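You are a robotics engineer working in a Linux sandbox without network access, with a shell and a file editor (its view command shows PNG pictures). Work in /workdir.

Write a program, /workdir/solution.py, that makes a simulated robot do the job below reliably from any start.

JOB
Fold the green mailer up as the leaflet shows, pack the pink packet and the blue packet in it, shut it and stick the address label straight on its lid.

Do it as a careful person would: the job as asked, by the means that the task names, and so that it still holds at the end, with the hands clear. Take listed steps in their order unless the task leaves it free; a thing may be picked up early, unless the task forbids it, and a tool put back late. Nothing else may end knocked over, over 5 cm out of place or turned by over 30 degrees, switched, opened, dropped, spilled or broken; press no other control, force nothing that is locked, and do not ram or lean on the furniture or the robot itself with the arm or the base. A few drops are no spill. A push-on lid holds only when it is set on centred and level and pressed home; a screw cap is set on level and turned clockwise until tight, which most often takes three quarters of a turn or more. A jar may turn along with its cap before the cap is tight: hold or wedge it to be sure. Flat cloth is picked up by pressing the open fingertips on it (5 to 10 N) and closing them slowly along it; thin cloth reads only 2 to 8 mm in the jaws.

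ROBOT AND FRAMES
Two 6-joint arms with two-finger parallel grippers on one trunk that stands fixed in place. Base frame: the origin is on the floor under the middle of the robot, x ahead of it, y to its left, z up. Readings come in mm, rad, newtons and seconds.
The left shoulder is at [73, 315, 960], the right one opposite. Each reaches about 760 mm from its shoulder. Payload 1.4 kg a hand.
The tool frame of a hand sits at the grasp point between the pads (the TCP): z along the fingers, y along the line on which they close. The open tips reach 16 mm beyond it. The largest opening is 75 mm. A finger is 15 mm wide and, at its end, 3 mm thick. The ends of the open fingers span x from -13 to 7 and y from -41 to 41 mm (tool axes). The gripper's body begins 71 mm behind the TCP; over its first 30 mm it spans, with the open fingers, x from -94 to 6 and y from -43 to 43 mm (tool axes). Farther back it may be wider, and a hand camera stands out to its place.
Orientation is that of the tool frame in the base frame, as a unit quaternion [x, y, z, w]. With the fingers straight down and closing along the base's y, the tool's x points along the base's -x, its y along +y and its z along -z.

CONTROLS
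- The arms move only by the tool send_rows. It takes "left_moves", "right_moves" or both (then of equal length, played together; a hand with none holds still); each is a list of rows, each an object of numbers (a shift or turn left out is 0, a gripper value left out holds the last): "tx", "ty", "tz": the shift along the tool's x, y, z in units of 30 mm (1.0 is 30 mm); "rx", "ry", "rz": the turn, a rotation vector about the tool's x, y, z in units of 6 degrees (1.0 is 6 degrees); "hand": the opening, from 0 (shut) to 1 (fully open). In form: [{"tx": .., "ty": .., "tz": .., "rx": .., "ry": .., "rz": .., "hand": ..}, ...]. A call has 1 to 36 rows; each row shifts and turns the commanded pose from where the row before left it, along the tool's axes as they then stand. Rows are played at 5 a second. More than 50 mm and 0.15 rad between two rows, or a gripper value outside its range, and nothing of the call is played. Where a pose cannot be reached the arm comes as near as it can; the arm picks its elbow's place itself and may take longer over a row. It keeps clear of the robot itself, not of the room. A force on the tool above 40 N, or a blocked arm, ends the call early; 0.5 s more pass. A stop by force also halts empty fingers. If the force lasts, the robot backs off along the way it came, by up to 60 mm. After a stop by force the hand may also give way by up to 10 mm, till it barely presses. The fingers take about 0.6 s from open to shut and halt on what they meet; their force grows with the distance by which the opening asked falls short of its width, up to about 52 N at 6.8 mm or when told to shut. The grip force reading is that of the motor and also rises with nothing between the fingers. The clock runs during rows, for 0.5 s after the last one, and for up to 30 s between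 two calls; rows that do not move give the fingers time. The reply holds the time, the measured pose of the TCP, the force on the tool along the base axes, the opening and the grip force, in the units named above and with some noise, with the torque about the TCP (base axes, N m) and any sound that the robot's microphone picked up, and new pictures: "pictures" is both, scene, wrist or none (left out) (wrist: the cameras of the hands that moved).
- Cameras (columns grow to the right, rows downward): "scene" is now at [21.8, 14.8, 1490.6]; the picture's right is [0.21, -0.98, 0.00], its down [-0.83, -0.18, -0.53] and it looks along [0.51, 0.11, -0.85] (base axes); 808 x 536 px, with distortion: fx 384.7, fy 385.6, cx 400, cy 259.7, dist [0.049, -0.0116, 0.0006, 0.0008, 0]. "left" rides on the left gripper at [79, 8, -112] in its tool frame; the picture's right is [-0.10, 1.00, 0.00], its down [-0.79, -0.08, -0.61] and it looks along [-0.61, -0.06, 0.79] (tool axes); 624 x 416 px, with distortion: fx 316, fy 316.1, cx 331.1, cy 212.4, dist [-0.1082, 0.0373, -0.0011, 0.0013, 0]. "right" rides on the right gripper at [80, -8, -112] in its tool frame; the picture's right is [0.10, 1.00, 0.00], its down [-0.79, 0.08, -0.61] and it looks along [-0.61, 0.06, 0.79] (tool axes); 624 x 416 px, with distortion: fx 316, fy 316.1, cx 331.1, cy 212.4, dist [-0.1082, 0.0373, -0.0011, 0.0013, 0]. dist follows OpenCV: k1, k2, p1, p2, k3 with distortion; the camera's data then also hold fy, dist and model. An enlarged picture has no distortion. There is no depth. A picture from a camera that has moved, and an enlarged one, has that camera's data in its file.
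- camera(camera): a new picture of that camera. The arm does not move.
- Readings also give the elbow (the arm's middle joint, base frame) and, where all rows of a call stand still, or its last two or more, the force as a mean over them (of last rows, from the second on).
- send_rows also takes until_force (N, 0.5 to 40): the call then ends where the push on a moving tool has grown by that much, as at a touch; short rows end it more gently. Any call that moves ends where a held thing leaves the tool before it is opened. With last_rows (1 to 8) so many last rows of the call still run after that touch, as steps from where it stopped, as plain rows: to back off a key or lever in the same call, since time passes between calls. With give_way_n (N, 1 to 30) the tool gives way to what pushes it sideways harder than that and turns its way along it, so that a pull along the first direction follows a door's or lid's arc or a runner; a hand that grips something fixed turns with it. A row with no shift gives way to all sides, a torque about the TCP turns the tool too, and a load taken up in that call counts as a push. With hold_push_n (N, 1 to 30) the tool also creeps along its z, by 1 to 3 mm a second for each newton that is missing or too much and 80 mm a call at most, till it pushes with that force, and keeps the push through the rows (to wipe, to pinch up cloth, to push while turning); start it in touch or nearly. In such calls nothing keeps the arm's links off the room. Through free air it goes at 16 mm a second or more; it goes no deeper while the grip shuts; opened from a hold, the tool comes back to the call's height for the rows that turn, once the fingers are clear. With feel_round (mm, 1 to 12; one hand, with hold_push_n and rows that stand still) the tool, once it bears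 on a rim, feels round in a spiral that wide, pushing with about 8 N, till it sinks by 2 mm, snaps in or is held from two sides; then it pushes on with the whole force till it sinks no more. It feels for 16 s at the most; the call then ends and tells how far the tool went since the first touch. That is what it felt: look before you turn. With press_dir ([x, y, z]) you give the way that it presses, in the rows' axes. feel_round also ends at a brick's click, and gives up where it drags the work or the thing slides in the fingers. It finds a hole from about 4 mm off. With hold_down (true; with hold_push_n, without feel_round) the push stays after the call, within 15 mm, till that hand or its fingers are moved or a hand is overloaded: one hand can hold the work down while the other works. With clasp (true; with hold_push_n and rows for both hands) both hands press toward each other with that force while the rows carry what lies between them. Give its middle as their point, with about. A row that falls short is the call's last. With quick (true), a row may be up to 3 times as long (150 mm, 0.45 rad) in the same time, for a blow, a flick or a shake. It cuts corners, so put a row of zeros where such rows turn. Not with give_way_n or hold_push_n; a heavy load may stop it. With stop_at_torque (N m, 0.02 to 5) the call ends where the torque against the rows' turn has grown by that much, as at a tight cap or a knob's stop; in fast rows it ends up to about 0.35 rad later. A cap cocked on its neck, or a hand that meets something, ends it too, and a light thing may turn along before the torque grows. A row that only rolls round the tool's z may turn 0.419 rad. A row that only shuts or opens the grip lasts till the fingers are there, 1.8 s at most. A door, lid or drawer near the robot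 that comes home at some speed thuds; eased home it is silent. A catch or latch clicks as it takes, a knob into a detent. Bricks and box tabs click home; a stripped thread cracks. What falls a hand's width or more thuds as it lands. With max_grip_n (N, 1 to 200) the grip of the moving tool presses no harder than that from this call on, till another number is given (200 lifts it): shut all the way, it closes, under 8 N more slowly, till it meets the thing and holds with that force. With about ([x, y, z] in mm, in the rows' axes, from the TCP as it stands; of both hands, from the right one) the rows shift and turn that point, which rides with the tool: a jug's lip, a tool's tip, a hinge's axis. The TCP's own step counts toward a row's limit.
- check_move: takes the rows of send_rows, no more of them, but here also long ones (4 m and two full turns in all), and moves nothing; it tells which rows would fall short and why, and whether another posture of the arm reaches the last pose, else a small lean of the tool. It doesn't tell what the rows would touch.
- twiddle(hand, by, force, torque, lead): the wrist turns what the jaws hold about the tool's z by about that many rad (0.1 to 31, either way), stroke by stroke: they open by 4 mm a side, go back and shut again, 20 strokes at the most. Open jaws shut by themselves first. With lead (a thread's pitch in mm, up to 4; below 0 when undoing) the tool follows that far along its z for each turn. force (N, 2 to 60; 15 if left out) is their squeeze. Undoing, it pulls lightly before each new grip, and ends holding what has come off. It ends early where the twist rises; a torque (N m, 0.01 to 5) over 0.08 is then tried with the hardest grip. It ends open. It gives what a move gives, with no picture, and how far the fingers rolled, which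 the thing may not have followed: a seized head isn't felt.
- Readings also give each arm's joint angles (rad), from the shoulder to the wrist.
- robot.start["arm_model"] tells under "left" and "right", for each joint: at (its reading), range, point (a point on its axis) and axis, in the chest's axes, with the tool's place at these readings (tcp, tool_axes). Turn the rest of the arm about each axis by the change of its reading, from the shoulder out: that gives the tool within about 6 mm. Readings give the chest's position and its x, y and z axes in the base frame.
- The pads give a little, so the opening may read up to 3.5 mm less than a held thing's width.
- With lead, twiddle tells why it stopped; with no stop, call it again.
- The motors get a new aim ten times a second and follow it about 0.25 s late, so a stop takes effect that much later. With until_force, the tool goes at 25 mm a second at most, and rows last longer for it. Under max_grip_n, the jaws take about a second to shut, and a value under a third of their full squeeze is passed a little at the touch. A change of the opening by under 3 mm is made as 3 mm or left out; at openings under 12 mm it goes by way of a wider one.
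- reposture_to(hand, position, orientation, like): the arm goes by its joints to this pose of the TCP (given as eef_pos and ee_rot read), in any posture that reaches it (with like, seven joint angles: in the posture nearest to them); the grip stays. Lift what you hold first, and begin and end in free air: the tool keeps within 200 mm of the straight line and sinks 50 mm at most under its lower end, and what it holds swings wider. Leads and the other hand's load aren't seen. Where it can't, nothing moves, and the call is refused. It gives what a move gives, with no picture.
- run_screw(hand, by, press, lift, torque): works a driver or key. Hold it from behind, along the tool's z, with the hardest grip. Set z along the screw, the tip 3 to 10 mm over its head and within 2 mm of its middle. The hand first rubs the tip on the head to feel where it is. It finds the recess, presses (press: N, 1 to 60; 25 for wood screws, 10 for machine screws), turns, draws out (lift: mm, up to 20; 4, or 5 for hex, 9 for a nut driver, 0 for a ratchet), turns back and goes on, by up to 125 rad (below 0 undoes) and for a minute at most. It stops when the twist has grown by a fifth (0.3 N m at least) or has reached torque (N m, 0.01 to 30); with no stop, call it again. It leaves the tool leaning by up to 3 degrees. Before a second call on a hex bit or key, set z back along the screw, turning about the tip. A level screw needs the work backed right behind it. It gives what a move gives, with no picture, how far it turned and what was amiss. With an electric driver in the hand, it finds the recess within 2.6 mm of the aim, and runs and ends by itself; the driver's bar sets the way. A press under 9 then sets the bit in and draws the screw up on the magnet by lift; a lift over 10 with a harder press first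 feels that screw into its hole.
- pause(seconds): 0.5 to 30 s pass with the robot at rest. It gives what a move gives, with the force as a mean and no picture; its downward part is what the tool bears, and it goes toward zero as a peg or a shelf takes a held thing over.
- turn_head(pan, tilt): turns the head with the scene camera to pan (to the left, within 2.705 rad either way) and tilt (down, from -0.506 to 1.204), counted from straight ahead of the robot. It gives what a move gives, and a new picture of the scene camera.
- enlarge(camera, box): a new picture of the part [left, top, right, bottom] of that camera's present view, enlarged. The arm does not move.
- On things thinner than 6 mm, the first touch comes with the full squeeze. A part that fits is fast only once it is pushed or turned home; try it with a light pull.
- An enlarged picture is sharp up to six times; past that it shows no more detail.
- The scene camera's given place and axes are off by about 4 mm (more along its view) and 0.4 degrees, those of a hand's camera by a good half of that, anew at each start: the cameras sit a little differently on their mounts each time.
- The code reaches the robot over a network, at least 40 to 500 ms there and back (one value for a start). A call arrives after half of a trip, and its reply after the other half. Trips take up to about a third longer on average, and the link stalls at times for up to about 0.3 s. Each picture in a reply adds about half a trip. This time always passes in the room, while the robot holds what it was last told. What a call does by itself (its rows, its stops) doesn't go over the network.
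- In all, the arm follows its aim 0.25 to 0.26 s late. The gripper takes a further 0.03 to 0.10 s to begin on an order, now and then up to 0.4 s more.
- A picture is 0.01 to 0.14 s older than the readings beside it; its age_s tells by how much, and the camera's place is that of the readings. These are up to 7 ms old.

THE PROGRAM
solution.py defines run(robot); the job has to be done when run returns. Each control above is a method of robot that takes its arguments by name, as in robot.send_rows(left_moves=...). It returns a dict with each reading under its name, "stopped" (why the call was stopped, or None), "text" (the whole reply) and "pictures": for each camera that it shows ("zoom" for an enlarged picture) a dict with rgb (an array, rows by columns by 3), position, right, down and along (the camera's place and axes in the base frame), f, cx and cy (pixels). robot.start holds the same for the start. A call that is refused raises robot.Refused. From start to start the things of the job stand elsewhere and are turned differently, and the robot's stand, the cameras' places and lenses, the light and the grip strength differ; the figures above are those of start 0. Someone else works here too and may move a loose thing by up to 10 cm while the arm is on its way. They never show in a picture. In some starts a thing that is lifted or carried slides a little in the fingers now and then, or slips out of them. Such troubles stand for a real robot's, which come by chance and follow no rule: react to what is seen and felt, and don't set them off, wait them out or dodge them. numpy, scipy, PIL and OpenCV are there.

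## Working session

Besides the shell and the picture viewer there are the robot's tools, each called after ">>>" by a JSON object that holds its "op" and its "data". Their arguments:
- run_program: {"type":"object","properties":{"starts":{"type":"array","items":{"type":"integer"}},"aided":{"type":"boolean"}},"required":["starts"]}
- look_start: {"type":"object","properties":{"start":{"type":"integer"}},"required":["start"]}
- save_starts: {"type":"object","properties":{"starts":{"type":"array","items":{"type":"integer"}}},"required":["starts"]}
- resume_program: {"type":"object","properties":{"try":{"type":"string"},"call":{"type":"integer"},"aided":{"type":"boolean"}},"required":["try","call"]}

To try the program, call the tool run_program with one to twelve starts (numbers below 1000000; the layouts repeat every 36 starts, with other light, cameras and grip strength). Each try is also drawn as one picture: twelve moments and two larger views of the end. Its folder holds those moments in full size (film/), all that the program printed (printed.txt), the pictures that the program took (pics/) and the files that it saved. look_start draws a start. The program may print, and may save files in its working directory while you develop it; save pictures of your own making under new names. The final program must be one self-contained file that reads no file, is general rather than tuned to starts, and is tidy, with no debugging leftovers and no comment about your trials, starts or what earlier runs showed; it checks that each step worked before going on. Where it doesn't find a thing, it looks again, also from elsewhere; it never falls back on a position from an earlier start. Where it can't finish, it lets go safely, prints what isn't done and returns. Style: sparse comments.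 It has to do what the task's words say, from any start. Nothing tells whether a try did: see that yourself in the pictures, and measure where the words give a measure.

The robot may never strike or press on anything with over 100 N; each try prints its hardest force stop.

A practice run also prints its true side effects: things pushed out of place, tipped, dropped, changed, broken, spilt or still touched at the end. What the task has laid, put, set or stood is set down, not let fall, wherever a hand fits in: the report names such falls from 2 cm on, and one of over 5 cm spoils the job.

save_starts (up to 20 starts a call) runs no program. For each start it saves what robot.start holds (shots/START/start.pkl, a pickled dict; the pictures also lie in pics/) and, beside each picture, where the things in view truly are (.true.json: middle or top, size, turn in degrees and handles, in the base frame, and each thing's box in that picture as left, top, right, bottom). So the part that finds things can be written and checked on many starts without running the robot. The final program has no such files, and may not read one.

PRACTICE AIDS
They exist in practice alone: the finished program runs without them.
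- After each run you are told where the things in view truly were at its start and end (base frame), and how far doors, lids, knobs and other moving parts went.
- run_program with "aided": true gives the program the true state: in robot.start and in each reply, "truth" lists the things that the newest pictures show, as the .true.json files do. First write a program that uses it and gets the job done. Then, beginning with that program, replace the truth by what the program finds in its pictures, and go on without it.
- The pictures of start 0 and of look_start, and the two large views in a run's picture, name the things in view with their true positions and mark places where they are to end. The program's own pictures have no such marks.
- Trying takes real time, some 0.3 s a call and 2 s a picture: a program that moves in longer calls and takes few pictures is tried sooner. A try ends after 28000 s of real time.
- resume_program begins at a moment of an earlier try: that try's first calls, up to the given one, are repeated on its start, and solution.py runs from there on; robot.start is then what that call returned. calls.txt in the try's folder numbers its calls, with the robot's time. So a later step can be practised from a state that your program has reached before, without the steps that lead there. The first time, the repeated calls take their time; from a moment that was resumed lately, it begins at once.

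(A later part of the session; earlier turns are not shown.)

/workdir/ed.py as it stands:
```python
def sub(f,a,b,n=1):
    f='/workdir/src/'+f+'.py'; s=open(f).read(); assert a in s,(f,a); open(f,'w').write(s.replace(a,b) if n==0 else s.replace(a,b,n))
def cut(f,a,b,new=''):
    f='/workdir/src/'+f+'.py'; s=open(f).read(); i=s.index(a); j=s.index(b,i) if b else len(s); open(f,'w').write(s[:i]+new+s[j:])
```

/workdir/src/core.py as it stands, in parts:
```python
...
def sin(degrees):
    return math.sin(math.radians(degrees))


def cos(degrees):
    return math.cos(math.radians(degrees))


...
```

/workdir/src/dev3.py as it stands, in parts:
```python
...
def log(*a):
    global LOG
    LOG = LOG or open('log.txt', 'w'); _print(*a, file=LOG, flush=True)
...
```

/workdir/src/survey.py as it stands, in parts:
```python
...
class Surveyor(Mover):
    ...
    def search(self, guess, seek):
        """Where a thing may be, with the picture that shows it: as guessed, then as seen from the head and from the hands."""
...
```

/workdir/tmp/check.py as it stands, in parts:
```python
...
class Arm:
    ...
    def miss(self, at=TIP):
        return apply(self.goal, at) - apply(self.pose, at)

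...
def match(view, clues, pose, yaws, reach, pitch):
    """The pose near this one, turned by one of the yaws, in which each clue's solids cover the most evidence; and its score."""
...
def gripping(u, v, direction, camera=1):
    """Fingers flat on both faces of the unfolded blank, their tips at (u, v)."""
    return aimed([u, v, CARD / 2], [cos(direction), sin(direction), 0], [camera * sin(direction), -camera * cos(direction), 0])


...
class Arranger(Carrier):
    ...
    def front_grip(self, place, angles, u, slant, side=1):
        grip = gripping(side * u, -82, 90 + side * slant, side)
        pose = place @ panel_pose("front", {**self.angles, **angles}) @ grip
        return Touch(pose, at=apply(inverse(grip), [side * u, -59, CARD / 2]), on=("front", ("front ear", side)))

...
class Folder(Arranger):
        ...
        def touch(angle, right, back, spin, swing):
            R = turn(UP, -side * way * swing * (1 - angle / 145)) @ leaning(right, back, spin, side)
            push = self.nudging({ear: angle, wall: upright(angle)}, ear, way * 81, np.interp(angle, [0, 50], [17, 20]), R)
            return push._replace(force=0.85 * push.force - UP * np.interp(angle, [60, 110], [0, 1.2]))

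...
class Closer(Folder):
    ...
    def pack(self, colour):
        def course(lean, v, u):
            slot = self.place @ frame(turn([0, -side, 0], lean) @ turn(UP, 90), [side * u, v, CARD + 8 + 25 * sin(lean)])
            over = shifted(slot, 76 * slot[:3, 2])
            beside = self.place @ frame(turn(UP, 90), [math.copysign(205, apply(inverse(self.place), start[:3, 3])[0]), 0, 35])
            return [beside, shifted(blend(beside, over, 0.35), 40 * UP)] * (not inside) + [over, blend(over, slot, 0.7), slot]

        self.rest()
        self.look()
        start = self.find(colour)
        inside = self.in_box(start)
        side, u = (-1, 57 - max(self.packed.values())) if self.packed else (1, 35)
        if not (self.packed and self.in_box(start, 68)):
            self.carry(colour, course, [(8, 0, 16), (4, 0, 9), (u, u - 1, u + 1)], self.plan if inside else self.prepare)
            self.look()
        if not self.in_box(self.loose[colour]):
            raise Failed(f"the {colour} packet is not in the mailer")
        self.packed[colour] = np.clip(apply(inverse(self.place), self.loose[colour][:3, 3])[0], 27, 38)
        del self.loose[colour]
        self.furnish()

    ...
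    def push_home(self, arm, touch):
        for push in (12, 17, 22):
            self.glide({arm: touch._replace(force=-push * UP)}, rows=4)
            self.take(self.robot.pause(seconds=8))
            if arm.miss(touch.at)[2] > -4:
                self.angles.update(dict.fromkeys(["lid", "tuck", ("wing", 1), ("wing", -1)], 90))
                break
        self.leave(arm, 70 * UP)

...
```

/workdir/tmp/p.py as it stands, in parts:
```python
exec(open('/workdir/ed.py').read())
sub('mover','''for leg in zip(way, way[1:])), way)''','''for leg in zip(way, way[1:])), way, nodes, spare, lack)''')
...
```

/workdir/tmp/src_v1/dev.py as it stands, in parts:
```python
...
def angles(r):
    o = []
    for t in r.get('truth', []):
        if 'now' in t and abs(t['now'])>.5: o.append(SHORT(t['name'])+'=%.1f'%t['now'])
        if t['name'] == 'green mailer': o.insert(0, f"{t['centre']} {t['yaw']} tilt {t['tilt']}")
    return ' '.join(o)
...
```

```bash
cd /workdir && python3 - <<'E'
import re,glob,numpy as np
N=r'\[(-?\d+), (-?\d+), (-?\d+)\] (-?\d+)'
def rel(b,p):
    a=np.radians(b[3]); d=np.array(p[:2])-b[:2]; return d@[np.cos(a),np.sin(a)],d@[-np.sin(a),np.cos(a)]
for f in sorted(glob.glob('runs/09*/log.txt')+glob.glob('runs/10*/log.txt')):
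    L=open(f).read().split('\n')
    for i,l in enumerate(L):
        m=re.match(r'  plan carry the (\w+) packet (\[.*?\])',l)
        if m and len(eval(m[2]))==7:
            s=eval(m[2]); T=L[i+1:i+9]
            if any('FAILED' in t for t in T[:6]): continue
            try:
                a=[t for t in T if t.startswith('  find')][0]; b=[t for t in T if t.startswith('  look')][0]
                u,v=rel([int(x) for x in re.search('true '+N,b).groups()],[int(x) for x in re.search('true '+N,a).groups()])
            except Exception: continue
            if v-s[5]<-8.5: print(f); print('\n'.join(L[i-3:i+22]))
E
grep -n "packet is not in the fingers" -B4 -A5 runs/09[5-9]*/log.txt runs/10*/log.txt | cut -c1-170
```

```text
runs/095_start57/log.txt
  look s136 225 101 [366, -144, 740] -66 true [364, -142, 741] -66 
  look s137 116 215 [381, -105, 740] -156 true [364, -142, 741] -66 lid=-18(0)
  look s138 226 82 [366, -144, 740] -66 true [364, -142, 741] -66 lid=-18(0)
  plan carry the pink packet [-1, 180, 180, 14, 15, 3, 34] {'left card': (-1, 8), 'left fingers': (4, 9)}
  hover s139 pink [318, 281, 747] -177 1.48 true [316, 284, 749] 180
* s140 set [392, -167, 741] -91  open [49.9, 0.0]
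  set [ -3.   4. -21.]
  route left 48 [0, 2, 6, 1]
  find s141 pink [386, -164, 757] 174 0.83 true [379, -162, 752] -4
  look s142 209 113 [395, -161, 740] -96 true [393, -159, 741] -96 lid=-19(0)
  look s143 160 158 [427, -164, 740] -96 true [393, -159, 741] -96 lid=-19(0)
  look s144 0 326 [650, -276, 740] 168 true [393, -159, 741] -96 lid=-19(0)
  look s145 37 300 [464, -199, 740] -44 true [393, -159, 741] -96 lid=-19(0)
  look s146 88 237 [497, -125, 740] -164 true [393, -159, 741] -96 lid=-19(0)
  look s147 0 0 [482, -245, 740] 126 true [393, -159, 741] -96 lid=-19(0)
FAILED the mailer is not to be seen
* s148 failed [393, -159, 741] -96 lid=-19 open [0.0, 0.0]
  look s149 209 113 [395, -161, 740] -96 true [393, -159, 741] -96 lid=-19(0)
  look s150 158 160 [427, -164, 740] -96 true [393, -159, 741] -96 lid=-19(0)
  look s151 62 178 [720, 362, 740] 3 true [393, -159, 741] -96 lid=-19(0)
  look s152 81 268 [515, -234, 740] -50 true [393, -159, 741] -96 lid=-19(0)
  look s153 86 240 [496, -125, 740] -165 true [393, -159, 741] -96 lid=-19(0)
  look s154 35 15 [393, -182, 740] 85 true [393, -159, 741] -96 lid=-19(0)
GAVE UP the mailer is not to be seen

runs/103_start385/log.txt
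  look s077 308 22 [437, 35, 740] -95 true [438, 36, 741] -94 
  find s078 blue [596, 346, 747] -0 1.43 true [593, 345, 749] 180
  find s079 blue [596, 346, 747] -0 1.43 true [593, 345, 749] 180
  plan carry the blue packet [-1, 0, 0, 19, 8, 4, 24] {}
  hover s080 blue [594, 342, 747] -0 1.37 true [593, 345, 749] 180
  set [ 1.  0. -1.]
  find s081 blue [442, 58, 754] 175 0.92 true [435, 60, 752] 175
  look s082 300 22 [437, 34, 740] -95 true [438, 36, 741] -94 
  look s083 309 21 [437, 34, 740] -95 true [438, 36, 741] -94 
== 18 crease the right wing | call 584 t 1186.7 real 2543 cpu 54
  plan crease a flap of the lid [0, 89, -17, 16, 38, 103, 190, 33, 0] {}
  glance s084 223 10 [437, 32, 740] -94 true [438, 36, 741] -94 
  glance s085 225 19 [391, 85, 740] -108 true [392, 87, 742] -107 
  look s086 323 7 [391, 86, 740] -107 true [392, 87, 741] -107 
== 19 crease the left wing | call 612 t 1245.2 real 2706 cpu 56
  plan crease a flap of the lid [0, -41, 16, 16, 38, 103, 190, 32, 3] {}
  glance s087 224 6 [392, 86, 740] -107 true [392, 87, 741] -107 
  glance s088 233 31 [389, -42, 740] -74 true [390, -40, 741] -74 
  look s089 344 10 [389, -43, 740] -74 true [391, -41, 741] -74 Lw=55.9 Rw=56.5
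== 20 crease the tuck flap | call 638 t 1303.8 real 2861 cpu 59
  plan crease a flap of the lid [23, 30, 28, 14, 34, 31, 269, 36, 6] {}
  glance s090 256 18 [389, -43, 740] -74 true [391, -41, 741] -74 
  glance s091 236 23 [424, 30, 740] -63 true [425, 31, 742] -62 
  look s092 348 10 [424, 30, 740] -63 true [425, 32, 741] -63 Lw=55.9 tuck=56
== 21 fold the right wing in | call 665 t 1363.3 real 3038 cpu 63
runs/095_start60/log.txt-34-  find s029 pink [416, 156, 749] 45 1.54 true [416, 154, 749] 43
runs/095_start60/log.txt-35-  plan carry the pink packet [-1, 0, 0, 15, 0] {}
runs/095_start60/log.txt-36-  hover s030 pink [414, 155, 749] 42 1.51 true [416, 154, 749] 43
runs/095_start60/log.txt-37-!! 130.2 stopped in row 1 (left hand): the held thing left the tool; the commanded pose is now the measured one
runs/095_start60/log.txt:38:FAILED the pink packet is not in the fingers
runs/095_start60/log.txt-39-* s031 failed [436, -132, 741] -105  open [0.0, 0.0]
runs/095_start60/log.txt-40-  look s032 340 0 [438, -130, 740] -105 true [436, -132, 741] -105 
runs/095_start60/log.txt-41-== 2 lay the blank out | call 78 t 140.5 real 174 cpu 7
runs/095_start60/log.txt-42-  course [(129, [[427, -110, -93]])]
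runs/095_start60/log.txt-43-  find s033 pink [414, 157, 749] 51 1.49 true [416, 155, 749] 45
--
runs/096_start74/log.txt-38-  find s033 pink [588, 107, 749] 84 1.66 true [587, 105, 749] 84
runs/096_start74/log.txt-39-  plan carry the pink packet [-1, 180, 0, 44, 0] {'left joints': (-2, 0)}
runs/096_start74/log.txt-40-    joints left [0.15, 1.34, 0.47, 1.22, 0.82, -1.54]
runs/096_start74/log.txt-41-  hover s034 pink [596, 111, 749] 63 1.56 true [587, 105, 749] 84
runs/096_start74/log.txt:42:FAILED the pink packet is not in the fingers
runs/096_start74/log.txt-43-* s035 failed [409, -115, 741] -120  open [0.0, 0.0]
runs/096_start74/log.txt-44-  look s036 341 0 [411, -115, 740] -119 true [409, -115, 741] -120 
runs/096_start74/log.txt-45-== 2 lay the blank out | call 85 t 188.3 real 233 cpu 10
runs/096_start74/log.txt-46-  course [(23, [[432, -118, -91]])]
runs/096_start74/log.txt-47-  find s037 pink [608, 83, 749] 84 1.64 true [607, 80, 749] 85
--
runs/102_start362/log.txt-34-  find s029 pink [584, 107, 749] 84 1.67 true [587, 105, 749] 84
runs/102_start362/log.txt-35-  plan carry the pink packet [-1, 180, 0, 44, 1] {'left joints': (-3, 0)}
runs/102_start362/log.txt-36-    joints left [0.15, 1.35, 0.45, 1.24, 0.82, -1.54]
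runs/102_start362/log.txt-37-  hover s030 pink [590, 113, 749] 57 1.43 true [587, 105, 749] 84
runs/102_start362/log.txt:38:FAILED the pink packet is not in the fingers
runs/102_start362/log.txt-39-* s031 failed [410, -114, 741] -120  open [0.0, 0.0]
runs/102_start362/log.txt-40-  look s032 341 0 [408, -115, 740] -120 true [410, -114, 741] -120 
runs/102_start362/log.txt-41-== 2 lay the blank out | call 76 t 159.2 real 214 cpu 8
runs/102_start362/log.txt-42-  course [(23, [[428, -117, -91]])]
runs/102_start362/log.txt-43-  find s033 pink [600, 87, 749] 84 1.66 true [604, 86, 749] 83
```

```bash
cd /workdir && python3 - <<'E'
exec(open('/workdir/ed.py').read())
sub('lid','[(8, 0, 16), (4, 0, 9), (u, u - 1, u + 1)]','[(8, 0, 16), (7, 3, 9), (u, u - 1, u + 1)]')
sub('lid','if arm.miss(touch.at)[2] > -4:','if arm.miss(touch.at)[2] > -2:')
sub('arrange','''        grip = gripping(side * u, -82, 90 + side * slant, side)
''','''        """Fingers on the front wall; once the sides are locked they keep above the packets."""
        grip = gripping(side * u, -88 if self.angles["inner", -1] == 90 else -82, 90 + side * slant, side)
''')
E
python3 final.py tmp/check.py; (python3 dry.py 8 | tail -25) ; cat sum.sh
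```

```text
unused ['_', 'run']
idle slack 207 ['self']
idle resync 261 ['self']
idle rows 271 ['self']
idle parted 287 ['self']
idle sweep 328 ['self']
2345 lines 120947 chars; over 120: 120 over 140: 0 max 140
  quick rows 24
ROW TOO LONG 9.814365383554513 0.15823976293515343
ROW TOO LONG 9.88742536894533 0.15844142374913397
ROW TOO LONG 9.922531002305773 0.1586050123058231
ROW TOO LONG 9.911626744055443 0.15879014447459078
ROW TOO LONG 9.760575055779215 0.15972425057762663
ROW TOO LONG 9.648974865039179 0.16014478671090968
ROW TOO LONG 20.57017402184161 0.16066333215393083
ROW TOO LONG 6.253524346666664 0.17726350859371098
ROW TOO LONG 5.952562405321842 0.17389520224288177
ROW TOO LONG 10.379031077009614 0.15955165968181387
== tuck the lid in [377, -185, 740] -83 941 s cpu 46
  plan shut the lid [18, 20, -26, 67, 12, 32] {}
  home [ 0. -1.  0.] [0. 0. 0.]
== take the label [377, -185, 740] -83 995 s cpu 49
  plan stick the label on [-1, 21, 19, 48, 39, 4, 78] {}
  NEAR right {'fixed': (-15, 4)} 4 take_label:45 approach:152 glide:113
  NEAR right {'fixed': (-15, 3)} 20 take_label:49 glide:113
  peel [0. 1. 0.] [0. 0. 0.]
== stick the label on [377, -185, 740] -83 1012 s cpu 49
  plan lay the label [48, 37, 1, 74] {}
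== rub the label down [377, -185, 740] -83 1050 s cpu 50
  plan rub the label down [39, -8, 98] {}
  label [0. 0. 0.] 0.0
DONE 1089 s cpu 51
# sum.sh RUN: per start, the failures and how it ended
for d in $(ls -d /workdir/runs/$(printf %03d $1)_start* | sort -t t -k3 -n); do echo "$(basename $d | cut -d_ -f2): $(awk '/^==/{split($0,a,"|"); s=substr(a[1],4); t=a[2]} /^FAILED/{printf "[%s> %s] ", s, substr($0,8,60)} /^(DONE|UNTIL|GAVE|CRASH)/{printf "%s @%s%s", substr($0,1,40), s, t}' $d/log.txt)"; done
```

```bash
cd /workdir && rm -f tmp/STOP && python3 final.py && cp solution.py tmp/final_v2.py && grep -n "noted\|snap\|trace\|planned\|open(" solution.py | head; df -h /workdir | tail -1
```

```text
unused ['_', 'run']
idle slack 207 ['self']
idle resync 261 ['self']
idle rows 271 ['self']
idle parted 287 ['self']
idle sweep 328 ['self']
2345 lines 120947 chars; over 120: 120 over 140: 0 max 140
5:Each step is planned on a model of the card, and after it the model is fitted to a new picture.
113:    c = (np.trace(A[:3, :3].T @ B[:3, :3]) - 1) / 2
/dev/vda        252G   16G   66G  19% /
```

>>> {"op": "run_program", "data": {"starts": [448,434,435,436,439,440,443,445,447,450,452,453]}}

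```text
start 448: the program ran to its end; ended at 1503 s after 743 calls; force stops 0; side effects: none; picture: runs/105_start448/film.png
truly, at the start (base frame, mm): green mailer middle [422.0, 19.0, 741.0], turned -101.0 degrees; pink packet middle [418.0, 415.0, 749.0], turned -9.0 degrees; green mailer inside top [426.0, 18.0, 743.0], turned -101.0 degrees; blue packet middle [523.0, 307.0, 749.0], turned -142.0 degrees; address label middle [390.0, -309.0, 815.0], turned -78.0 degrees; green mailer right front ear middle [314.0, -74.0, 741.0], turned to -0.0 degrees (shut 90.0, open 0.0); green mailer right outer wall middle [400.0, -99.0, 741.0], turned to -0.0 degrees (shut 90.0, open 0.0); green mailer right wall top middle [394.0, -133.0, 741.0], turned to 0.0 degrees (shut 90.0, open 0.0); green mailer left front ear middle [355.0, 145.0, 741.0], turned to -0.0 degrees (shut 90.0, open 0.0); green mailer right inner wall middle [387.0, -167.0, 741.0], turned to 0.0 degrees (shut 90.0, open 0.0); green mailer front wall middle [334.0, 36.0, 741.0], turned to 0.0 degrees (shut 90.0, open 0.0); green mailer left inner wall middle [457.0, 205.0, 741.0], turned to 0.0 degrees (shut 90.0, open 0.0); green mailer left wall top middle [451.0, 171.0, 741.0], turned to 0.0 degrees (shut 90.0, open 0.0); green mailer left outer wall middle [444.0, 137.0, 741.0], turned to -0.0 degrees (shut 90.0, open 0.0); green mailer right back ear middle [489.0, -107.0, 741.0], turned to 0.0 degrees (shut 90.0, open 0.0); label feeder middle [426.0, -301.0, 777.0], turned -78.0 degrees
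truly, at the end (base frame, mm): green mailer middle [380.0, -155.0, 741.0], turned -76.0 degrees; blue packet middle [378.0, -131.0, 752.0], turned -168.0 degrees; address label middle [385.0, -173.0, 804.0], turned -76.0 degrees; green mailer right wall top middle [401.0, -237.0, 804.0], turned to 91.0 degrees (shut 90.0, open 0.0); label feeder middle [426.0, -301.0, 777.0], turned -78.0 degrees; green mailer right front ear middle [369.0, -245.0, 772.0], turned to 89.5 degrees (shut 90.0, open 0.0); green mailer right outer wall middle [402.0, -241.0, 773.0], turned to 89.6 degrees (shut 90.0, open 0.0); green mailer right lid wing middle [399.0, -228.0, 779.0], turned to 93.8 degrees (shut 90.0, open 0.0); green mailer right inner wall middle [400.0, -234.0, 773.0], turned to 88.3 degrees (shut 90.0, open 0.0); teal swab middle [503.0, -431.0, 755.0], turned 1.0 degrees; teal swab middle [504.0, -456.0, 755.0], turned 1.0 degrees; oil stained swab middle [504.0, -481.0, 755.0], turned 1.0 degrees; green mailer lid middle [381.0, -155.0, 802.0], turned to 91.3 degrees (shut 90.0, open 0.0); green mailer front wall middle [323.0, -169.0, 773.0], turned to 89.4 degrees (shut 90.0, open 0.0); teal swab middle [505.0, -506.0, 755.0], turned 1.0 degrees; green mailer tuck flap middle [326.0, -168.0, 772.0], turned to 88.3 degrees (shut 90.0, open 0.0)
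truly, parts that move: green mailer right front ear turns from 90 (shut) to 0 (open) degrees: -0 at the start, -70.3 to 142.9 on the way, 89.5 at the end; green mailer right outer wall turns from 90 (shut) to 0 (open) degrees: -0 at the start, -0 to 90.4 on the way, 89.6 at the end; green mailer right wall top turns from 90 (shut) to 0 (open) degrees: 0 at the start, -0.1 to 97.6 on the way, 91 at the end; green mailer left front ear turns from 90 (shut) to 0 (open) degrees: -0 at the start, -70.3 to 144.9 on the way, 89.5 at the end; green mailer right inner wall turns from 90 (shut) to 0 (open) degrees: 0 at the start, 0 to 106.1 on the way, 88.3 at the end; green mailer front wall turns from 90 (shut) to 0 (open) degrees: 0 at the start, 0 to 158.5 on the way, 89.4 at the end; green mailer left inner wall turns from 90 (shut) to 0 (open) degrees: 0 at the start, 0 to 112.1 on the way, 88.5 at the end; green mailer left wall top turns from 90 (shut) to 0 (open) degrees: 0 at the start, 0 to 98 on the way, 90.9 at the end
Could not fold the right back ear: there is no room to fold an ear.

start 434: the program ran to its end; ended at 492 s after 253 calls; force stops 0; side effects: order box on the floor; picture: runs/105_start434/film.png
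truly, at the start (base frame, mm): green mailer middle [411.0, -113.0, 741.0], turned -120.0 degrees; pink packet middle [587.0, 106.0, 749.0], turned 84.0 degrees; green mailer inside top [415.0, -115.0, 743.0], turned -120.0 degrees; blue packet middle [511.0, 259.0, 749.0], turned 47.0 degrees; address label middle [604.0, -450.0, 815.0], turned -104.0 degrees; green mailer left front ear middle [391.0, 28.0, 741.0], turned to -0.0 degrees (shut 90.0, open 0.0); green mailer front wall middle [334.0, -67.0, 741.0], turned to 0.0 degrees (shut 90.0, open 0.0); green mailer right front ear middle [278.0, -164.0, 741.0], turned to -0.0 degrees (shut 90.0, open 0.0); green mailer right outer wall middle [351.0, -216.0, 741.0], turned to -0.0 degrees (shut 90.0, open 0.0); green mailer right wall top middle [333.0, -246.0, 741.0], turned to 0.0 degrees (shut 90.0, open 0.0); green mailer left outer wall middle [472.0, -9.0, 741.0], turned to -0.0 degrees (shut 90.0, open 0.0); green mailer right inner wall middle [316.0, -276.0, 741.0], turned to 0.0 degrees (shut 90.0, open 0.0); green mailer left wall top middle [490.0, 21.0, 741.0], turned to 0.0 degrees (shut 90.0, open 0.0); green mailer left inner wall middle [507.0, 50.0, 741.0], turned to 0.0 degrees (shut 90.0, open 0.0); green mailer right back ear middle [432.0, -254.0, 741.0], turned to 0.0 degrees (shut 90.0, open 0.0); green mailer back wall middle [490.0, -159.0, 741.0], turned to -0.0 degrees (shut 90.0, open 0.0)
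truly, at the end (base frame, mm): green mailer middle [349.0, -136.0, 23.0], turned -95.0 degrees; pink packet middle [592.0, 194.0, 749.0], turned 85.0 degrees; green mailer inside top [353.0, -137.0, 23.0], turned -95.0 degrees; blue packet middle [511.0, 259.0, 749.0], turned 47.0 degrees; address label middle [604.0, -450.0, 815.0], turned -104.0 degrees; teal swab middle [497.0, -660.0, 755.0], turned -4.0 degrees
truly, parts that move: green mailer left front ear turns from 90 (shut) to 0 (open) degrees: -0 at the start, -71.9 to -0 on the way, -41 at the end; green mailer front wall turns from 90 (shut) to 0 (open) degrees: 0 at the start, 0 to 159.1 on the way, 93.4 at the end; green mailer right front ear turns from 90 (shut) to 0 (open) degrees: -0 at the start, -71.9 to -0 on the way, -41 at the end; green mailer right outer wall turns from 90 (shut) to 0 (open) degrees: -0 at the start, -0.4 to 1.1 on the way, -0.4 at the end; green mailer right wall top turns from 90 (shut) to 0 (open) degrees: 0 at the start, 0 to 0.9 on the way, 0.9 at the end; green mailer left outer wall turns from 90 (shut) to 0 (open) degrees: -0 at the start, -0.4 to 3.5 on the way, -0.4 at the end; green mailer right inner wall turns from 90 (shut) to 0 (open) degrees: 0 at the start, 0 to 0.5 on the way, 0.5 at the end; green mailer left wall top turns from 90 (shut) to 0 (open) degrees: 0 at the start, 0 to 0 on the way, -0 at the end
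Could not lay the blank out: the pink packet was moved.
Could not lay the blank out: the pink packet was moved.
Could not raise the back wall: the card does not follow the hand.
Stopped, as the mailer is not to be seen. Not done: fold the left back ear, fold the left front ear, fold the right back ear, fold the right front ear, bend the right side up, lock the right side, bend the left side up, lock the left side, pack the pink packet, pack the blue packet, crease the right wing, crease the left wing, crease the tuck flap, fold the right wing in, fold the left wing in, tuck the lid in, press the lid shut, take the label, stick the label on, rub the label down.

start 435: the program ran to its end; ended at 1530 s after 793 calls; force stops 0; side effects: none; picture: runs/105_start435/film.png
truly, at the start (base frame, mm): green mailer middle [419.0, -120.0, 742.0], turned -89.0 degrees; pink packet middle [240.0, 92.0, 749.0], turned 17.0 degrees; green mailer inside top [423.0, -120.0, 743.0], turned -89.0 degrees; blue packet middle [358.0, 181.0, 749.0], turned -41.0 degrees; address label middle [419.0, -448.0, 815.0], turned -70.0 degrees; green mailer left front ear middle [328.0, -10.0, 742.0], turned to -0.0 degrees (shut 90.0, open 0.0); green mailer left inner wall middle [416.0, 69.0, 742.0], turned to -0.0 degrees (shut 90.0, open 0.0); green mailer right front ear middle [331.0, -232.0, 742.0], turned to -0.0 degrees (shut 90.0, open 0.0); green mailer left wall top middle [417.0, 35.0, 742.0], turned to -0.0 degrees (shut 90.0, open 0.0); green mailer left outer wall middle [417.0, 0.0, 742.0], turned to -0.0 degrees (shut 90.0, open 0.0); green mailer front wall middle [328.0, -121.0, 742.0], turned to -0.0 degrees (shut 90.0, open 0.0); green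 mailer right outer wall middle [420.0, -240.0, 742.0], turned to -0.0 degrees (shut 90.0, open 0.0); green mailer right wall top middle [420.0, -275.0, 742.0], turned to -0.0 degrees (shut 90.0, open 0.0); green mailer right inner wall middle [421.0, -309.0, 742.0], turned to -0.0 degrees (shut 90.0, open 0.0); label feeder middle [454.0, -435.0, 777.0], turned -70.0 degrees; green mailer left back ear middle [507.0, -8.0, 742.0], turned to -0.0 degrees (shut 90.0, open 0.0)
truly, at the end (base frame, mm): green mailer middle [381.0, -60.0, 741.0], turned -82.0 degrees; blue packet middle [382.0, -29.0, 752.0], turned 7.0 degrees; address label middle [383.0, -74.0, 804.0], turned -83.0 degrees; label feeder middle [454.0, -435.0, 777.0], turned -70.0 degrees; teal swab middle [448.0, -577.0, 755.0], turned 3.0 degrees; green mailer right wall top middle [393.0, -144.0, 804.0], turned to 91.1 degrees (shut 90.0, open 0.0); teal swab middle [449.0, -602.0, 755.0], turned 3.0 degrees; green mailer right front ear middle [360.0, -149.0, 772.0], turned to 89.5 degrees (shut 90.0, open 0.0); oil stained swab middle [450.0, -627.0, 755.0], turned 3.0 degrees; green mailer right outer wall middle [393.0, -147.0, 773.0], turned to 89.6 degrees (shut 90.0, open 0.0); green mailer right inner wall middle [392.0, -140.0, 773.0], turned to 88.3 degrees (shut 90.0, open 0.0); green mailer right lid wing middle [392.0, -134.0, 779.0], turned to 93.5 degrees (shut 90.0, open 0.0); teal swab middle [452.0, -652.0, 755.0], turned 3.0 degrees; mailer leaflet middle [621.0, 285.0, 873.0], turned -92.0 degrees; swab rest middle [452.0, -652.0, 747.0], turned -87.0 degrees; teal swab middle [453.0, -677.0, 755.0], turned 3.0 degrees
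truly, parts that move: green mailer left front ear turns from 90 (shut) to 0 (open) degrees: -0 at the start, -69.2 to 141.4 on the way, 89.5 at the end; green mailer left inner wall turns from 90 (shut) to 0 (open) degrees: -0 at the start, -0 to 107.4 on the way, 88.2 at the end; green mailer right front ear turns from 90 (shut) to 0 (open) degrees: -0 at the start, -69.2 to 143.1 on the way, 89.5 at the end; green mailer left wall top turns from 90 (shut) to 0 (open) degrees: -0 at the start, -0 to 94.1 on the way, 91.1 at the end; green mailer left outer wall turns from 90 (shut) to 0 (open) degrees: -0 at the start, -0 to 90.4 on the way, 89.6 at the end; green mailer front wall turns from 90 (shut) to 0 (open) degrees: -0 at the start, -0 to 158.2 on the way, 89.3 at the end; green mailer right outer wall turns from 90 (shut) to 0 (open) degrees: -0 at the start, -0 to 90.4 on the way, 89.6 at the end; green mailer right wall top turns from 90 (shut) to 0 (open) degrees: -0 at the start, -0 to 98.1 on the way, 91.1 at the end
Could not pack the pink packet: there is no room to carry the pink packet.
Could not pack the pink packet: a hand is blocked.
Could not pack the pink packet: a hand is blocked.

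start 436: the program ran to its end; ended at 208 s after 112 calls; force stops 0; side effects: none; picture: runs/105_start436/film.png
truly, at the start (base frame, mm): green mailer middle [508.0, -123.0, 742.0], turned 8.0 degrees; pink packet middle [577.0, 228.0, 749.0], turned -63.0 degrees; green mailer inside top [507.0, -119.0, 743.0], turned 8.0 degrees; blue packet middle [428.0, 245.0, 749.0], turned -33.0 degrees; address label middle [441.0, -462.0, 815.0], turned -72.0 degrees; green mailer left lid wing middle [383.0, 41.0, 742.0], turned to -0.0 degrees (shut 90.0, open 0.0); green mailer left inner wall middle [320.0, -149.0, 742.0], turned to -0.0 degrees (shut 90.0, open 0.0); green mailer left back ear middle [385.0, -50.0, 742.0], turned to -0.0 degrees (shut 90.0, open 0.0); green mailer left wall top middle [354.0, -144.0, 742.0], turned to -0.0 degrees (shut 90.0, open 0.0); green mailer left outer wall middle [389.0, -140.0, 742.0], turned to -0.0 degrees (shut 90.0, open 0.0); green mailer left front ear middle [410.0, -227.0, 742.0], turned to -0.0 degrees (shut 90.0, open 0.0); green mailer lid middle [483.0, 55.0, 742.0], turned to -0.0 degrees (shut 90.0, open 0.0); green mailer tuck flap middle [471.0, 139.0, 741.0], turned to 0.0 degrees (shut 90.0, open 0.0); green mailer back wall middle [495.0, -33.0, 742.0], turned to -0.0 degrees (shut 90.0, open 0.0); green mailer front wall middle [520.0, -212.0, 742.0], turned to -0.0 degrees (shut 90.0, open 0.0); green mailer right lid wing middle [582.0, 69.0, 742.0], turned to -0.0 degrees (shut 90.0, open 0.0)
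truly, at the end (base frame, mm): green mailer middle [508.0, -123.0, 742.0], turned 8.0 degrees; pink packet middle [577.0, 228.0, 749.0], turned -63.0 degrees; green mailer inside top [507.0, -119.0, 743.0], turned 8.0 degrees; blue packet middle [428.0, 245.0, 749.0], turned -33.0 degrees; address label middle [441.0, -462.0, 815.0], turned -72.0 degrees; label feeder middle [477.0, -450.0, 777.0], turned -72.0 degrees; green mailer left front ear middle [410.0, -227.0, 742.0], turned to -0.0 degrees (shut 90.0, open 0.0); teal swab middle [442.0, -638.0, 755.0], turned -6.0 degrees; green mailer left inner wall middle [320.0, -149.0, 742.0], turned to -0.0 degrees (shut 90.0, open 0.0); teal swab middle [439.0, -662.0, 755.0], turned -6.0 degrees; green mailer tuck flap middle [471.0, 139.0, 741.0], turned to 0.0 degrees (shut 90.0, open 0.0); green mailer left wall top middle [354.0, -144.0, 742.0], turned to -0.0 degrees (shut 90.0, open 0.0); green mailer left outer wall middle [389.0, -140.0, 742.0], turned to -0.0 degrees (shut 90.0, open 0.0); oil stained swab middle [436.0, -687.0, 755.0], turned -6.0 degrees; green mailer front wall middle [520.0, -212.0, 742.0], turned to -0.0 degrees (shut 90.0, open 0.0); teal swab middle [434.0, -712.0, 755.0], turned -6.0 degrees
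truly, parts that move: green mailer left lid wing turns from 90 (shut) to 0 (open) degrees: -0 at the start, -0 to -0 on the way, -0 at the end; green mailer left inner wall turns from 90 (shut) to 0 (open) degrees: -0 at the start, -0 to -0 on the way, -0 at the end; green mailer left back ear turns from 90 (shut) to 0 (open) degrees: -0 at the start, -0 to -0 on the way, -0 at the end; green mailer left wall top turns from 90 (shut) to 0 (open) degrees: -0 at the start, -0 to -0 on the way, -0 at the end; green mailer left outer wall turns from 90 (shut) to 0 (open) degrees: -0 at the start, -0 to -0 on the way, -0 at the end; green mailer left front ear turns from 90 (shut) to 0 (open) degrees: -0 at the start, -0 to -0 on the way, -0 at the end; green mailer lid turns from 90 (shut) to 0 (open) degrees: -0 at the start, -0 to -0 on the way, -0 at the end; green mailer tuck flap turns from 90 (shut) to 0 (open) degrees: 0 at the start, 0 to 0 on the way, 0 at the end
Could not lay the blank out: the blue packet was moved.
Could not lay the blank out: the blue packet was moved.
Could not lay the blank out: the blue packet was moved.
Could not lay the blank out: the blue packet was moved.
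Could not lay the blank out: the blue packet was moved.
Stopped, as five tries to lay the blank out have failed. Not done: lay the blank out, lift the front wall, raise the front wall, raise the back wall, fold the left back ear, fold the left front ear, fold the right back ear, fold the right front ear, stand the back wall up, bend the right side up, lock the right side, stand the back wall up, bend the left side up, lock the left side, pack the pink packet, pack the blue packet, crease the right wing, crease the left wing, crease the tuck flap, fold the right wing in, fold the left wing in, tuck the lid in, press the lid shut, take the label, stick the label on, rub the label down.

start 439: the program ran to its end; ended at 1660 s after 789 calls; force stops 0; side effects: none; picture: runs/105_start439/film.png
truly, at the start (base frame, mm): green mailer middle [484.0, -113.0, 742.0], turned -120.0 degrees; pink packet middle [351.0, 186.0, 749.0], turned 98.0 degrees; green mailer inside top [488.0, -115.0, 743.0], turned -120.0 degrees; blue packet middle [498.0, 286.0, 749.0], turned -90.0 degrees; address label middle [427.0, -411.0, 815.0], turned -98.0 degrees; green mailer left front ear middle [463.0, 28.0, 742.0], turned to -0.0 degrees (shut 90.0, open 0.0); green mailer right front ear middle [351.0, -164.0, 742.0], turned to -0.0 degrees (shut 90.0, open 0.0); green mailer front wall middle [406.0, -68.0, 742.0], turned to -0.0 degrees (shut 90.0, open 0.0); green mailer right outer wall middle [424.0, -217.0, 742.0], turned to -0.0 degrees (shut 90.0, open 0.0); green mailer right wall top middle [406.0, -247.0, 742.0], turned to -0.0 degrees (shut 90.0, open 0.0); green mailer right inner wall middle [389.0, -276.0, 742.0], turned to -0.0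 degrees (shut 90.0, open 0.0); green mailer left outer wall middle [545.0, -9.0, 742.0], turned to -0.0 degrees (shut 90.0, open 0.0); green mailer left wall top middle [562.0, 21.0, 742.0], turned to -0.0 degrees (shut 90.0, open 0.0); green mailer left inner wall middle [580.0, 50.0, 742.0], turned to -0.0 degrees (shut 90.0, open 0.0); green mailer right back ear middle [506.0, -254.0, 742.0], turned to -0.0 degrees (shut 90.0, open 0.0); green mailer back wall middle [563.0, -159.0, 742.0], turned to -0.0 degrees (shut 90.0, open 0.0)
truly, at the end (base frame, mm): green mailer middle [402.0, -205.0, 741.0], turned -68.0 degrees; blue packet middle [396.0, -172.0, 752.0], turned -161.0 degrees; address label middle [408.0, -221.0, 804.0], turned -68.0 degrees; green mailer right wall top middle [434.0, -284.0, 804.0], turned to 91.2 degrees (shut 90.0, open 0.0); green mailer right front ear middle [403.0, -296.0, 772.0], turned to 89.5 degrees (shut 90.0, open 0.0); label feeder middle [464.0, -416.0, 777.0], turned -98.0 degrees; green mailer right lid wing middle [431.0, -274.0, 779.0], turned to 94.7 degrees (shut 90.0, open 0.0); green mailer right outer wall middle [435.0, -287.0, 773.0], turned to 89.6 degrees (shut 90.0, open 0.0); green mailer front wall middle [347.0, -227.0, 773.0], turned to 89.4 degrees (shut 90.0, open 0.0); green mailer right inner wall middle [433.0, -281.0, 773.0], turned to 88.2 degrees (shut 90.0, open 0.0); green mailer tuck flap middle [350.0, -226.0, 772.0], turned to 88.3 degrees (shut 90.0, open 0.0); green mailer lid middle [403.0, -205.0, 802.0], turned to 91.3 degrees (shut 90.0, open 0.0); green mailer left wall top middle [370.0, -126.0, 804.0], turned to 91.1 degrees (shut 90.0, open 0.0); green mailer left front ear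 middle [340.0, -139.0, 772.0], turned to 89.5 degrees (shut 90.0, open 0.0); green mailer left lid wing middle [375.0, -137.0, 779.0], turned to 98.6 degrees (shut 90.0, open 0.0); green mailer back wall middle [456.0, -183.0, 773.0], turned to 91.0 degrees (shut 90.0, open 0.0)
truly, parts that move: green mailer left front ear turns from 90 (shut) to 0 (open) degrees: -0 at the start, -71.5 to 143.5 on the way, 89.5 at the end; green mailer right front ear turns from 90 (shut) to 0 (open) degrees: -0 at the start, -71.5 to 143.9 on the way, 89.5 at the end; green mailer front wall turns from 90 (shut) to 0 (open) degrees: -0 at the start, -0 to 158.9 on the way, 89.4 at the end; green mailer right outer wall turns from 90 (shut) to 0 (open) degrees: -0 at the start, -0 to 90.4 on the way, 89.6 at the end; green mailer right wall top turns from 90 (shut) to 0 (open) degrees: -0 at the start, -0.1 to 98.1 on the way, 91.2 at the end; green mailer right inner wall turns from 90 (shut) to 0 (open) degrees: -0 at the start, -0 to 108.7 on the way, 88.2 at the end; green mailer left outer wall turns from 90 (shut) to 0 (open) degrees: -0 at the start, -0 to 90.4 on the way, 89.6 at the end; green mailer left wall top turns from 90 (shut) to 0 (open) degrees: -0 at the start, -0.1 to 98.2 on the way, 91.1 at the end

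start 440: the program ran to its end; ended at 1546 s after 746 calls; force stops 0; side effects: none; picture: runs/105_start440/film.png
truly, at the start (base frame, mm): green mailer middle [350.0, -8.0, 741.0], turned -91.0 degrees; pink packet middle [356.0, 340.0, 749.0], turned 138.0 degrees; green mailer inside top [354.0, -8.0, 743.0], turned -91.0 degrees; blue packet middle [517.0, 209.0, 749.0], turned -39.0 degrees; address label middle [591.0, -330.0, 815.0], turned -93.0 degrees; green mailer left inner wall middle [352.0, 181.0, 741.0], turned to 0.0 degrees (shut 90.0, open 0.0); green mailer right outer wall middle [349.0, -128.0, 741.0], turned to -0.0 degrees (shut 90.0, open 0.0); green mailer right front ear middle [260.0, -118.0, 741.0], turned to -0.0 degrees (shut 90.0, open 0.0); green mailer left wall top middle [351.0, 147.0, 741.0], turned to 0.0 degrees (shut 90.0, open 0.0); green mailer right wall top middle [348.0, -163.0, 741.0], turned to 0.0 degrees (shut 90.0, open 0.0); green mailer front wall middle [260.0, -7.0, 741.0], turned to 0.0 degrees (shut 90.0, open 0.0); green mailer left outer wall middle [351.0, 112.0, 741.0], turned to -0.0 degrees (shut 90.0, open 0.0); green mailer right inner wall middle [348.0, -197.0, 741.0], turned to 0.0 degrees (shut 90.0, open 0.0); green mailer right back ear middle [438.0, -120.0, 741.0], turned to 0.0 degrees (shut 90.0, open 0.0); green mailer left front ear middle [262.0, 104.0, 741.0], turned to -0.0 degrees (shut 90.0, open 0.0); green mailer back wall middle [441.0, -9.0, 741.0], turned to -0.0 degrees (shut 90.0, open 0.0)
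truly, at the end (base frame, mm): green mailer middle [378.0, -137.0, 741.0], turned -86.0 degrees; blue packet middle [377.0, -108.0, 752.0], turned 2.0 degrees; address label middle [377.0, -152.0, 804.0], turned -86.0 degrees; green mailer right wall top middle [384.0, -222.0, 804.0], turned to 90.8 degrees (shut 90.0, open 0.0); green mailer right front ear middle [351.0, -224.0, 772.0], turned to 89.5 degrees (shut 90.0, open 0.0); green mailer right outer wall middle [384.0, -225.0, 773.0], turned to 89.6 degrees (shut 90.0, open 0.0); green mailer right lid wing middle [384.0, -212.0, 779.0], turned to 94.0 degrees (shut 90.0, open 0.0); green mailer right inner wall middle [383.0, -218.0, 773.0], turned to 88.6 degrees (shut 90.0, open 0.0); green mailer lid middle [378.0, -136.0, 802.0], turned to 91.3 degrees (shut 90.0, open 0.0); teal swab middle [513.0, -537.0, 755.0], turned 5.0 degrees; green mailer front wall middle [319.0, -140.0, 773.0], turned to 89.3 degrees (shut 90.0, open 0.0); green mailer tuck flap middle [322.0, -140.0, 772.0], turned to 88.3 degrees (shut 90.0, open 0.0); teal swab middle [515.0, -562.0, 755.0], turned 5.0 degrees; oil stained swab middle [517.0, -587.0, 755.0], turned 5.0 degrees; teal swab middle [519.0, -612.0, 755.0], turned 5.0 degrees; green mailer back wall middle [436.0, -133.0, 773.0], turned to 91.0 degrees (shut 90.0, open 0.0)
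truly, parts that move: green mailer left inner wall turns from 90 (shut) to 0 (open) degrees: 0 at the start, 0 to 112.6 on the way, 88.1 at the end; green mailer right outer wall turns from 90 (shut) to 0 (open) degrees: -0 at the start, -0.3 to 90.4 on the way, 89.6 at the end; green mailer right front ear turns from 90 (shut) to 0 (open) degrees: -0 at the start, -70 to 141.7 on the way, 89.5 at the end; green mailer left wall top turns from 90 (shut) to 0 (open) degrees: 0 at the start, -0.1 to 98.2 on the way, 91.3 at the end; green mailer right wall top turns from 90 (shut) to 0 (open) degrees: 0 at the start, -0.1 to 98 on the way, 90.8 at the end; green mailer front wall turns from 90 (shut) to 0 (open) degrees: 0 at the start, 0 to 158.4 on the way, 89.3 at the end; green mailer left outer wall turns from 90 (shut) to 0 (open) degrees: -0 at the start, -0 to 90.4 on the way, 89.6 at the end; green mailer right inner wall turns from 90 (shut) to 0 (open) degrees: 0 at the start, 0 to 110.9 on the way, 88.6 at the end

start 443: the program ran to its end; ended at 1627 s after 773 calls; force stops 0; side effects: none; picture: runs/105_start443/film.png
truly, at the start (base frame, mm): green mailer middle [291.0, -127.0, 741.0], turned -124.0 degrees; pink packet middle [425.0, 162.0, 749.0], turned -113.0 degrees; green mailer inside top [294.0, -129.0, 743.0], turned -124.0 degrees; blue packet middle [298.0, 149.0, 749.0], turned 90.0 degrees; address label middle [215.0, -498.0, 815.0], turned -83.0 degrees; green mailer left front ear middle [279.0, 15.0, 741.0], turned to -0.0 degrees (shut 90.0, open 0.0); green mailer right back ear middle [302.0, -269.0, 741.0], turned to 0.0 degrees (shut 90.0, open 0.0); green mailer right outer wall middle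 [223.0, -226.0, 741.0], turned to -0.0 degrees (shut 90.0, open 0.0); green mailer left outer wall middle [358.0, -28.0, 741.0], turned to -0.0 degrees (shut 90.0, open 0.0); green mailer right wall top middle [203.0, -255.0, 741.0], turned to 0.0 degrees (shut 90.0, open 0.0); green mailer left wall top middle [378.0, 1.0, 741.0], turned to 0.0 degrees (shut 90.0, open 0.0); green mailer front wall middle [216.0, -76.0, 741.0], turned to 0.0 degrees (shut 90.0, open 0.0); green mailer right lid wing middle [383.0, -311.0, 741.0], turned to 0.0 degrees (shut 90.0, open 0.0); green mailer right inner wall middle [184.0, -284.0, 741.0], turned to 0.0 degrees (shut 90.0, open 0.0); green mailer left inner wall middle [397.0, 29.0, 741.0], turned to 0.0 degrees (shut 90.0, open 0.0); green mailer back wall middle [366.0, -178.0, 741.0], turned to -0.0 degrees (shut 90.0, open 0.0)
truly, at the end (base frame, mm): green mailer middle [377.0, -89.0, 741.0], turned -78.0 degrees; blue packet middle [383.0, -62.0, 752.0], turned -170.0 degrees; address label middle [381.0, -103.0, 804.0], turned -78.0 degrees; label feeder middle [252.0, -493.0, 777.0], turned -83.0 degrees; teal swab middle [347.0, -628.0, 755.0], turned -4.0 degrees; green mailer right wall top middle [395.0, -172.0, 805.0], turned to 90.1 degrees (shut 90.0, open 0.0); green mailer right front ear middle [363.0, -179.0, 772.0], turned to 89.5 degrees (shut 90.0, open 0.0); teal swab middle [346.0, -653.0, 755.0], turned -4.0 degrees; green mailer right outer wall middle [396.0, -176.0, 773.0], turned to 89.6 degrees (shut 90.0, open 0.0); green mailer right inner wall middle [394.0, -169.0, 773.0], turned to 89.2 degrees (shut 90.0, open 0.0); green mailer right lid wing middle [394.0, -162.0, 779.0], turned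 to 94.4 degrees (shut 90.0, open 0.0); oil stained swab middle [344.0, -678.0, 755.0], turned -4.0 degrees; teal swab middle [342.0, -703.0, 755.0], turned -4.0 degrees; mailer leaflet middle [611.0, 203.0, 873.0], turned -95.0 degrees; swab rest middle [342.0, -703.0, 747.0], turned -94.0 degrees; green mailer lid middle [378.0, -89.0, 802.0], turned to 91.2 degrees (shut 90.0, open 0.0)
truly, parts that move: green mailer left front ear turns from 90 (shut) to 0 (open) degrees: -0 at the start, -64.3 to 142.2 on the way, 89.5 at the end; green mailer right back ear turns from 90 (shut) to 0 (open) degrees: 0 at the start, -43.8 to 141.3 on the way, 89.5 at the end; green mailer right outer wall turns from 90 (shut) to 0 (open) degrees: -0 at the start, -0 to 90.4 on the way, 89.6 at the end; green mailer left outer wall turns from 90 (shut) to 0 (open) degrees: -0 at the start, -0 to 90.4 on the way, 89.6 at the end; green mailer right wall top turns from 90 (shut) to 0 (open) degrees: 0 at the start, 0 to 92.8 on the way, 90.1 at the end; green mailer left wall top turns from 90 (shut) to 0 (open) degrees: 0 at the start, -0.1 to 98.4 on the way, 90.6 at the end; green mailer front wall turns from 90 (shut) to 0 (open) degrees: 0 at the start, 0 to 156.7 on the way, 89.3 at the end; green mailer right lid wing turns from 90 (shut) to 0 (open) degrees: 0 at the start, 0 to 172 on the way, 94.4 at the end

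start 445: the program ran to its end; ended at 1499 s after 768 calls; force stops 0; side effects: none; picture: runs/105_start445/film.png
truly, at the start (base frame, mm): green mailer middle [262.0, 51.0, 741.0], turned -90.0 degrees; pink packet middle [260.0, 275.0, 752.0], turned 151.0 degrees; green mailer inside top [266.0, 51.0, 743.0], turned -90.0 degrees; blue packet middle [401.0, 276.0, 749.0], turned -61.0 degrees; address label middle [490.0, -376.0, 815.0], turned -70.0 degrees; green mailer right outer wall middle [263.0, -69.0, 741.0], turned to 0.0 degrees (shut 90.0, open 0.0); green mailer right wall top middle [263.0, -104.0, 741.0], turned to 0.0 degrees (shut 90.0, open 0.0); green mailer right inner wall middle [264.0, -139.0, 741.0], turned to 0.0 degrees (shut 90.0, open 0.0); green mailer right back ear middle [352.0, -60.0, 741.0], turned to 0.0 degrees (shut 90.0, open 0.0); green mailer right front ear middle [174.0, -61.0, 741.0], turned to -0.0 degrees (shut 90.0, open 0.0); green mailer back wall middle [353.0, 51.0, 741.0], turned to -0.0 degrees (shut 90.0, open 0.0); green mailer front wall middle [172.0, 50.0, 741.0], turned to -0.0 degrees (shut 90.0, open 0.0); green mailer left inner wall middle [261.0, 240.0, 741.0], turned to -0.0 degrees (shut 90.0, open 0.0); green mailer left wall top middle [261.0, 205.0, 742.0], turned to -0.0 degrees (shut 90.0, open 0.0); green mailer left back ear middle [350.0, 162.0, 741.0], turned to 0.0 degrees (shut 90.0, open 0.0); green mailer left outer wall middle [261.0, 171.0, 742.0], turned to 0.0 degrees (shut 90.0, open 0.0)
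truly, at the end (base frame, mm): green mailer middle [371.0, -178.0, 741.0], turned -87.0 degrees; blue packet middle [375.0, -152.0, 752.0], turned 2.0 degrees; address label middle [372.0, -192.0, 804.0], turned -87.0 degrees; green mailer right wall top middle [375.0, -263.0, 804.0], turned to 90.9 degrees (shut 90.0, open 0.0); green mailer right front ear middle [342.0, -265.0, 772.0], turned to 89.5 degrees (shut 90.0, open 0.0); green mailer right outer wall middle [375.0, -266.0, 773.0], turned to 89.6 degrees (shut 90.0, open 0.0); green mailer right lid wing middle [375.0, -254.0, 779.0], turned to 93.3 degrees (shut 90.0, open 0.0); green mailer right inner wall middle [375.0, -259.0, 773.0], turned to 88.4 degrees (shut 90.0, open 0.0); green mailer lid middle [371.0, -178.0, 802.0], turned to 91.3 degrees (shut 90.0, open 0.0); teal swab middle [455.0, -546.0, 755.0], turned 3.0 degrees; green mailer front wall middle [311.0, -181.0, 773.0], turned to 89.4 degrees (shut 90.0, open 0.0); green mailer tuck flap middle [314.0, -181.0, 772.0], turned to 88.3 degrees (shut 90.0, open 0.0); label feeder middle [525.0, -363.0, 777.0], turned -70.0 degrees; teal swab middle [457.0, -571.0, 755.0], turned 3.0 degrees; oil stained swab middle [458.0, -596.0, 755.0], turned 3.0 degrees; green mailer back wall middle [429.0, -175.0, 773.0], turned to 91.0 degrees (shut 90.0, open 0.0)
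truly, parts that move: green mailer right outer wall turns from 90 (shut) to 0 (open) degrees: 0 at the start, 0 to 90.4 on the way, 89.6 at the end; green mailer right wall top turns from 90 (shut) to 0 (open) degrees: 0 at the start, -0.1 to 97.8 on the way, 90.9 at the end; green mailer right inner wall turns from 90 (shut) to 0 (open) degrees: 0 at the start, 0 to 114 on the way, 88.4 at the end; green mailer right back ear turns from 90 (shut) to 0 (open) degrees: 0 at the start, -52.6 to 143.1 on the way, 89.5 at the end; green mailer right front ear turns from 90 (shut) to 0 (open) degrees: -0 at the start, -68.4 to 142.2 on the way, 89.5 at the end; green mailer back wall turns from 90 (shut) to 0 (open) degrees: -0 at the start, -0 to 162.1 on the way, 91 at the end; green mailer front wall turns from 90 (shut) to 0 (open) degrees: -0 at the start, -0 to 158 on the way, 89.4 at the end; green mailer left inner wall turns from 90 (shut) to 0 (open) degrees: -0 at the start, -0 to 107.5 on the way, 87.9 at the end

start 447: the program ran to its end; ended at 1869 s after 797 calls; force stops 0; side effects: none; picture: runs/105_start447/film.png
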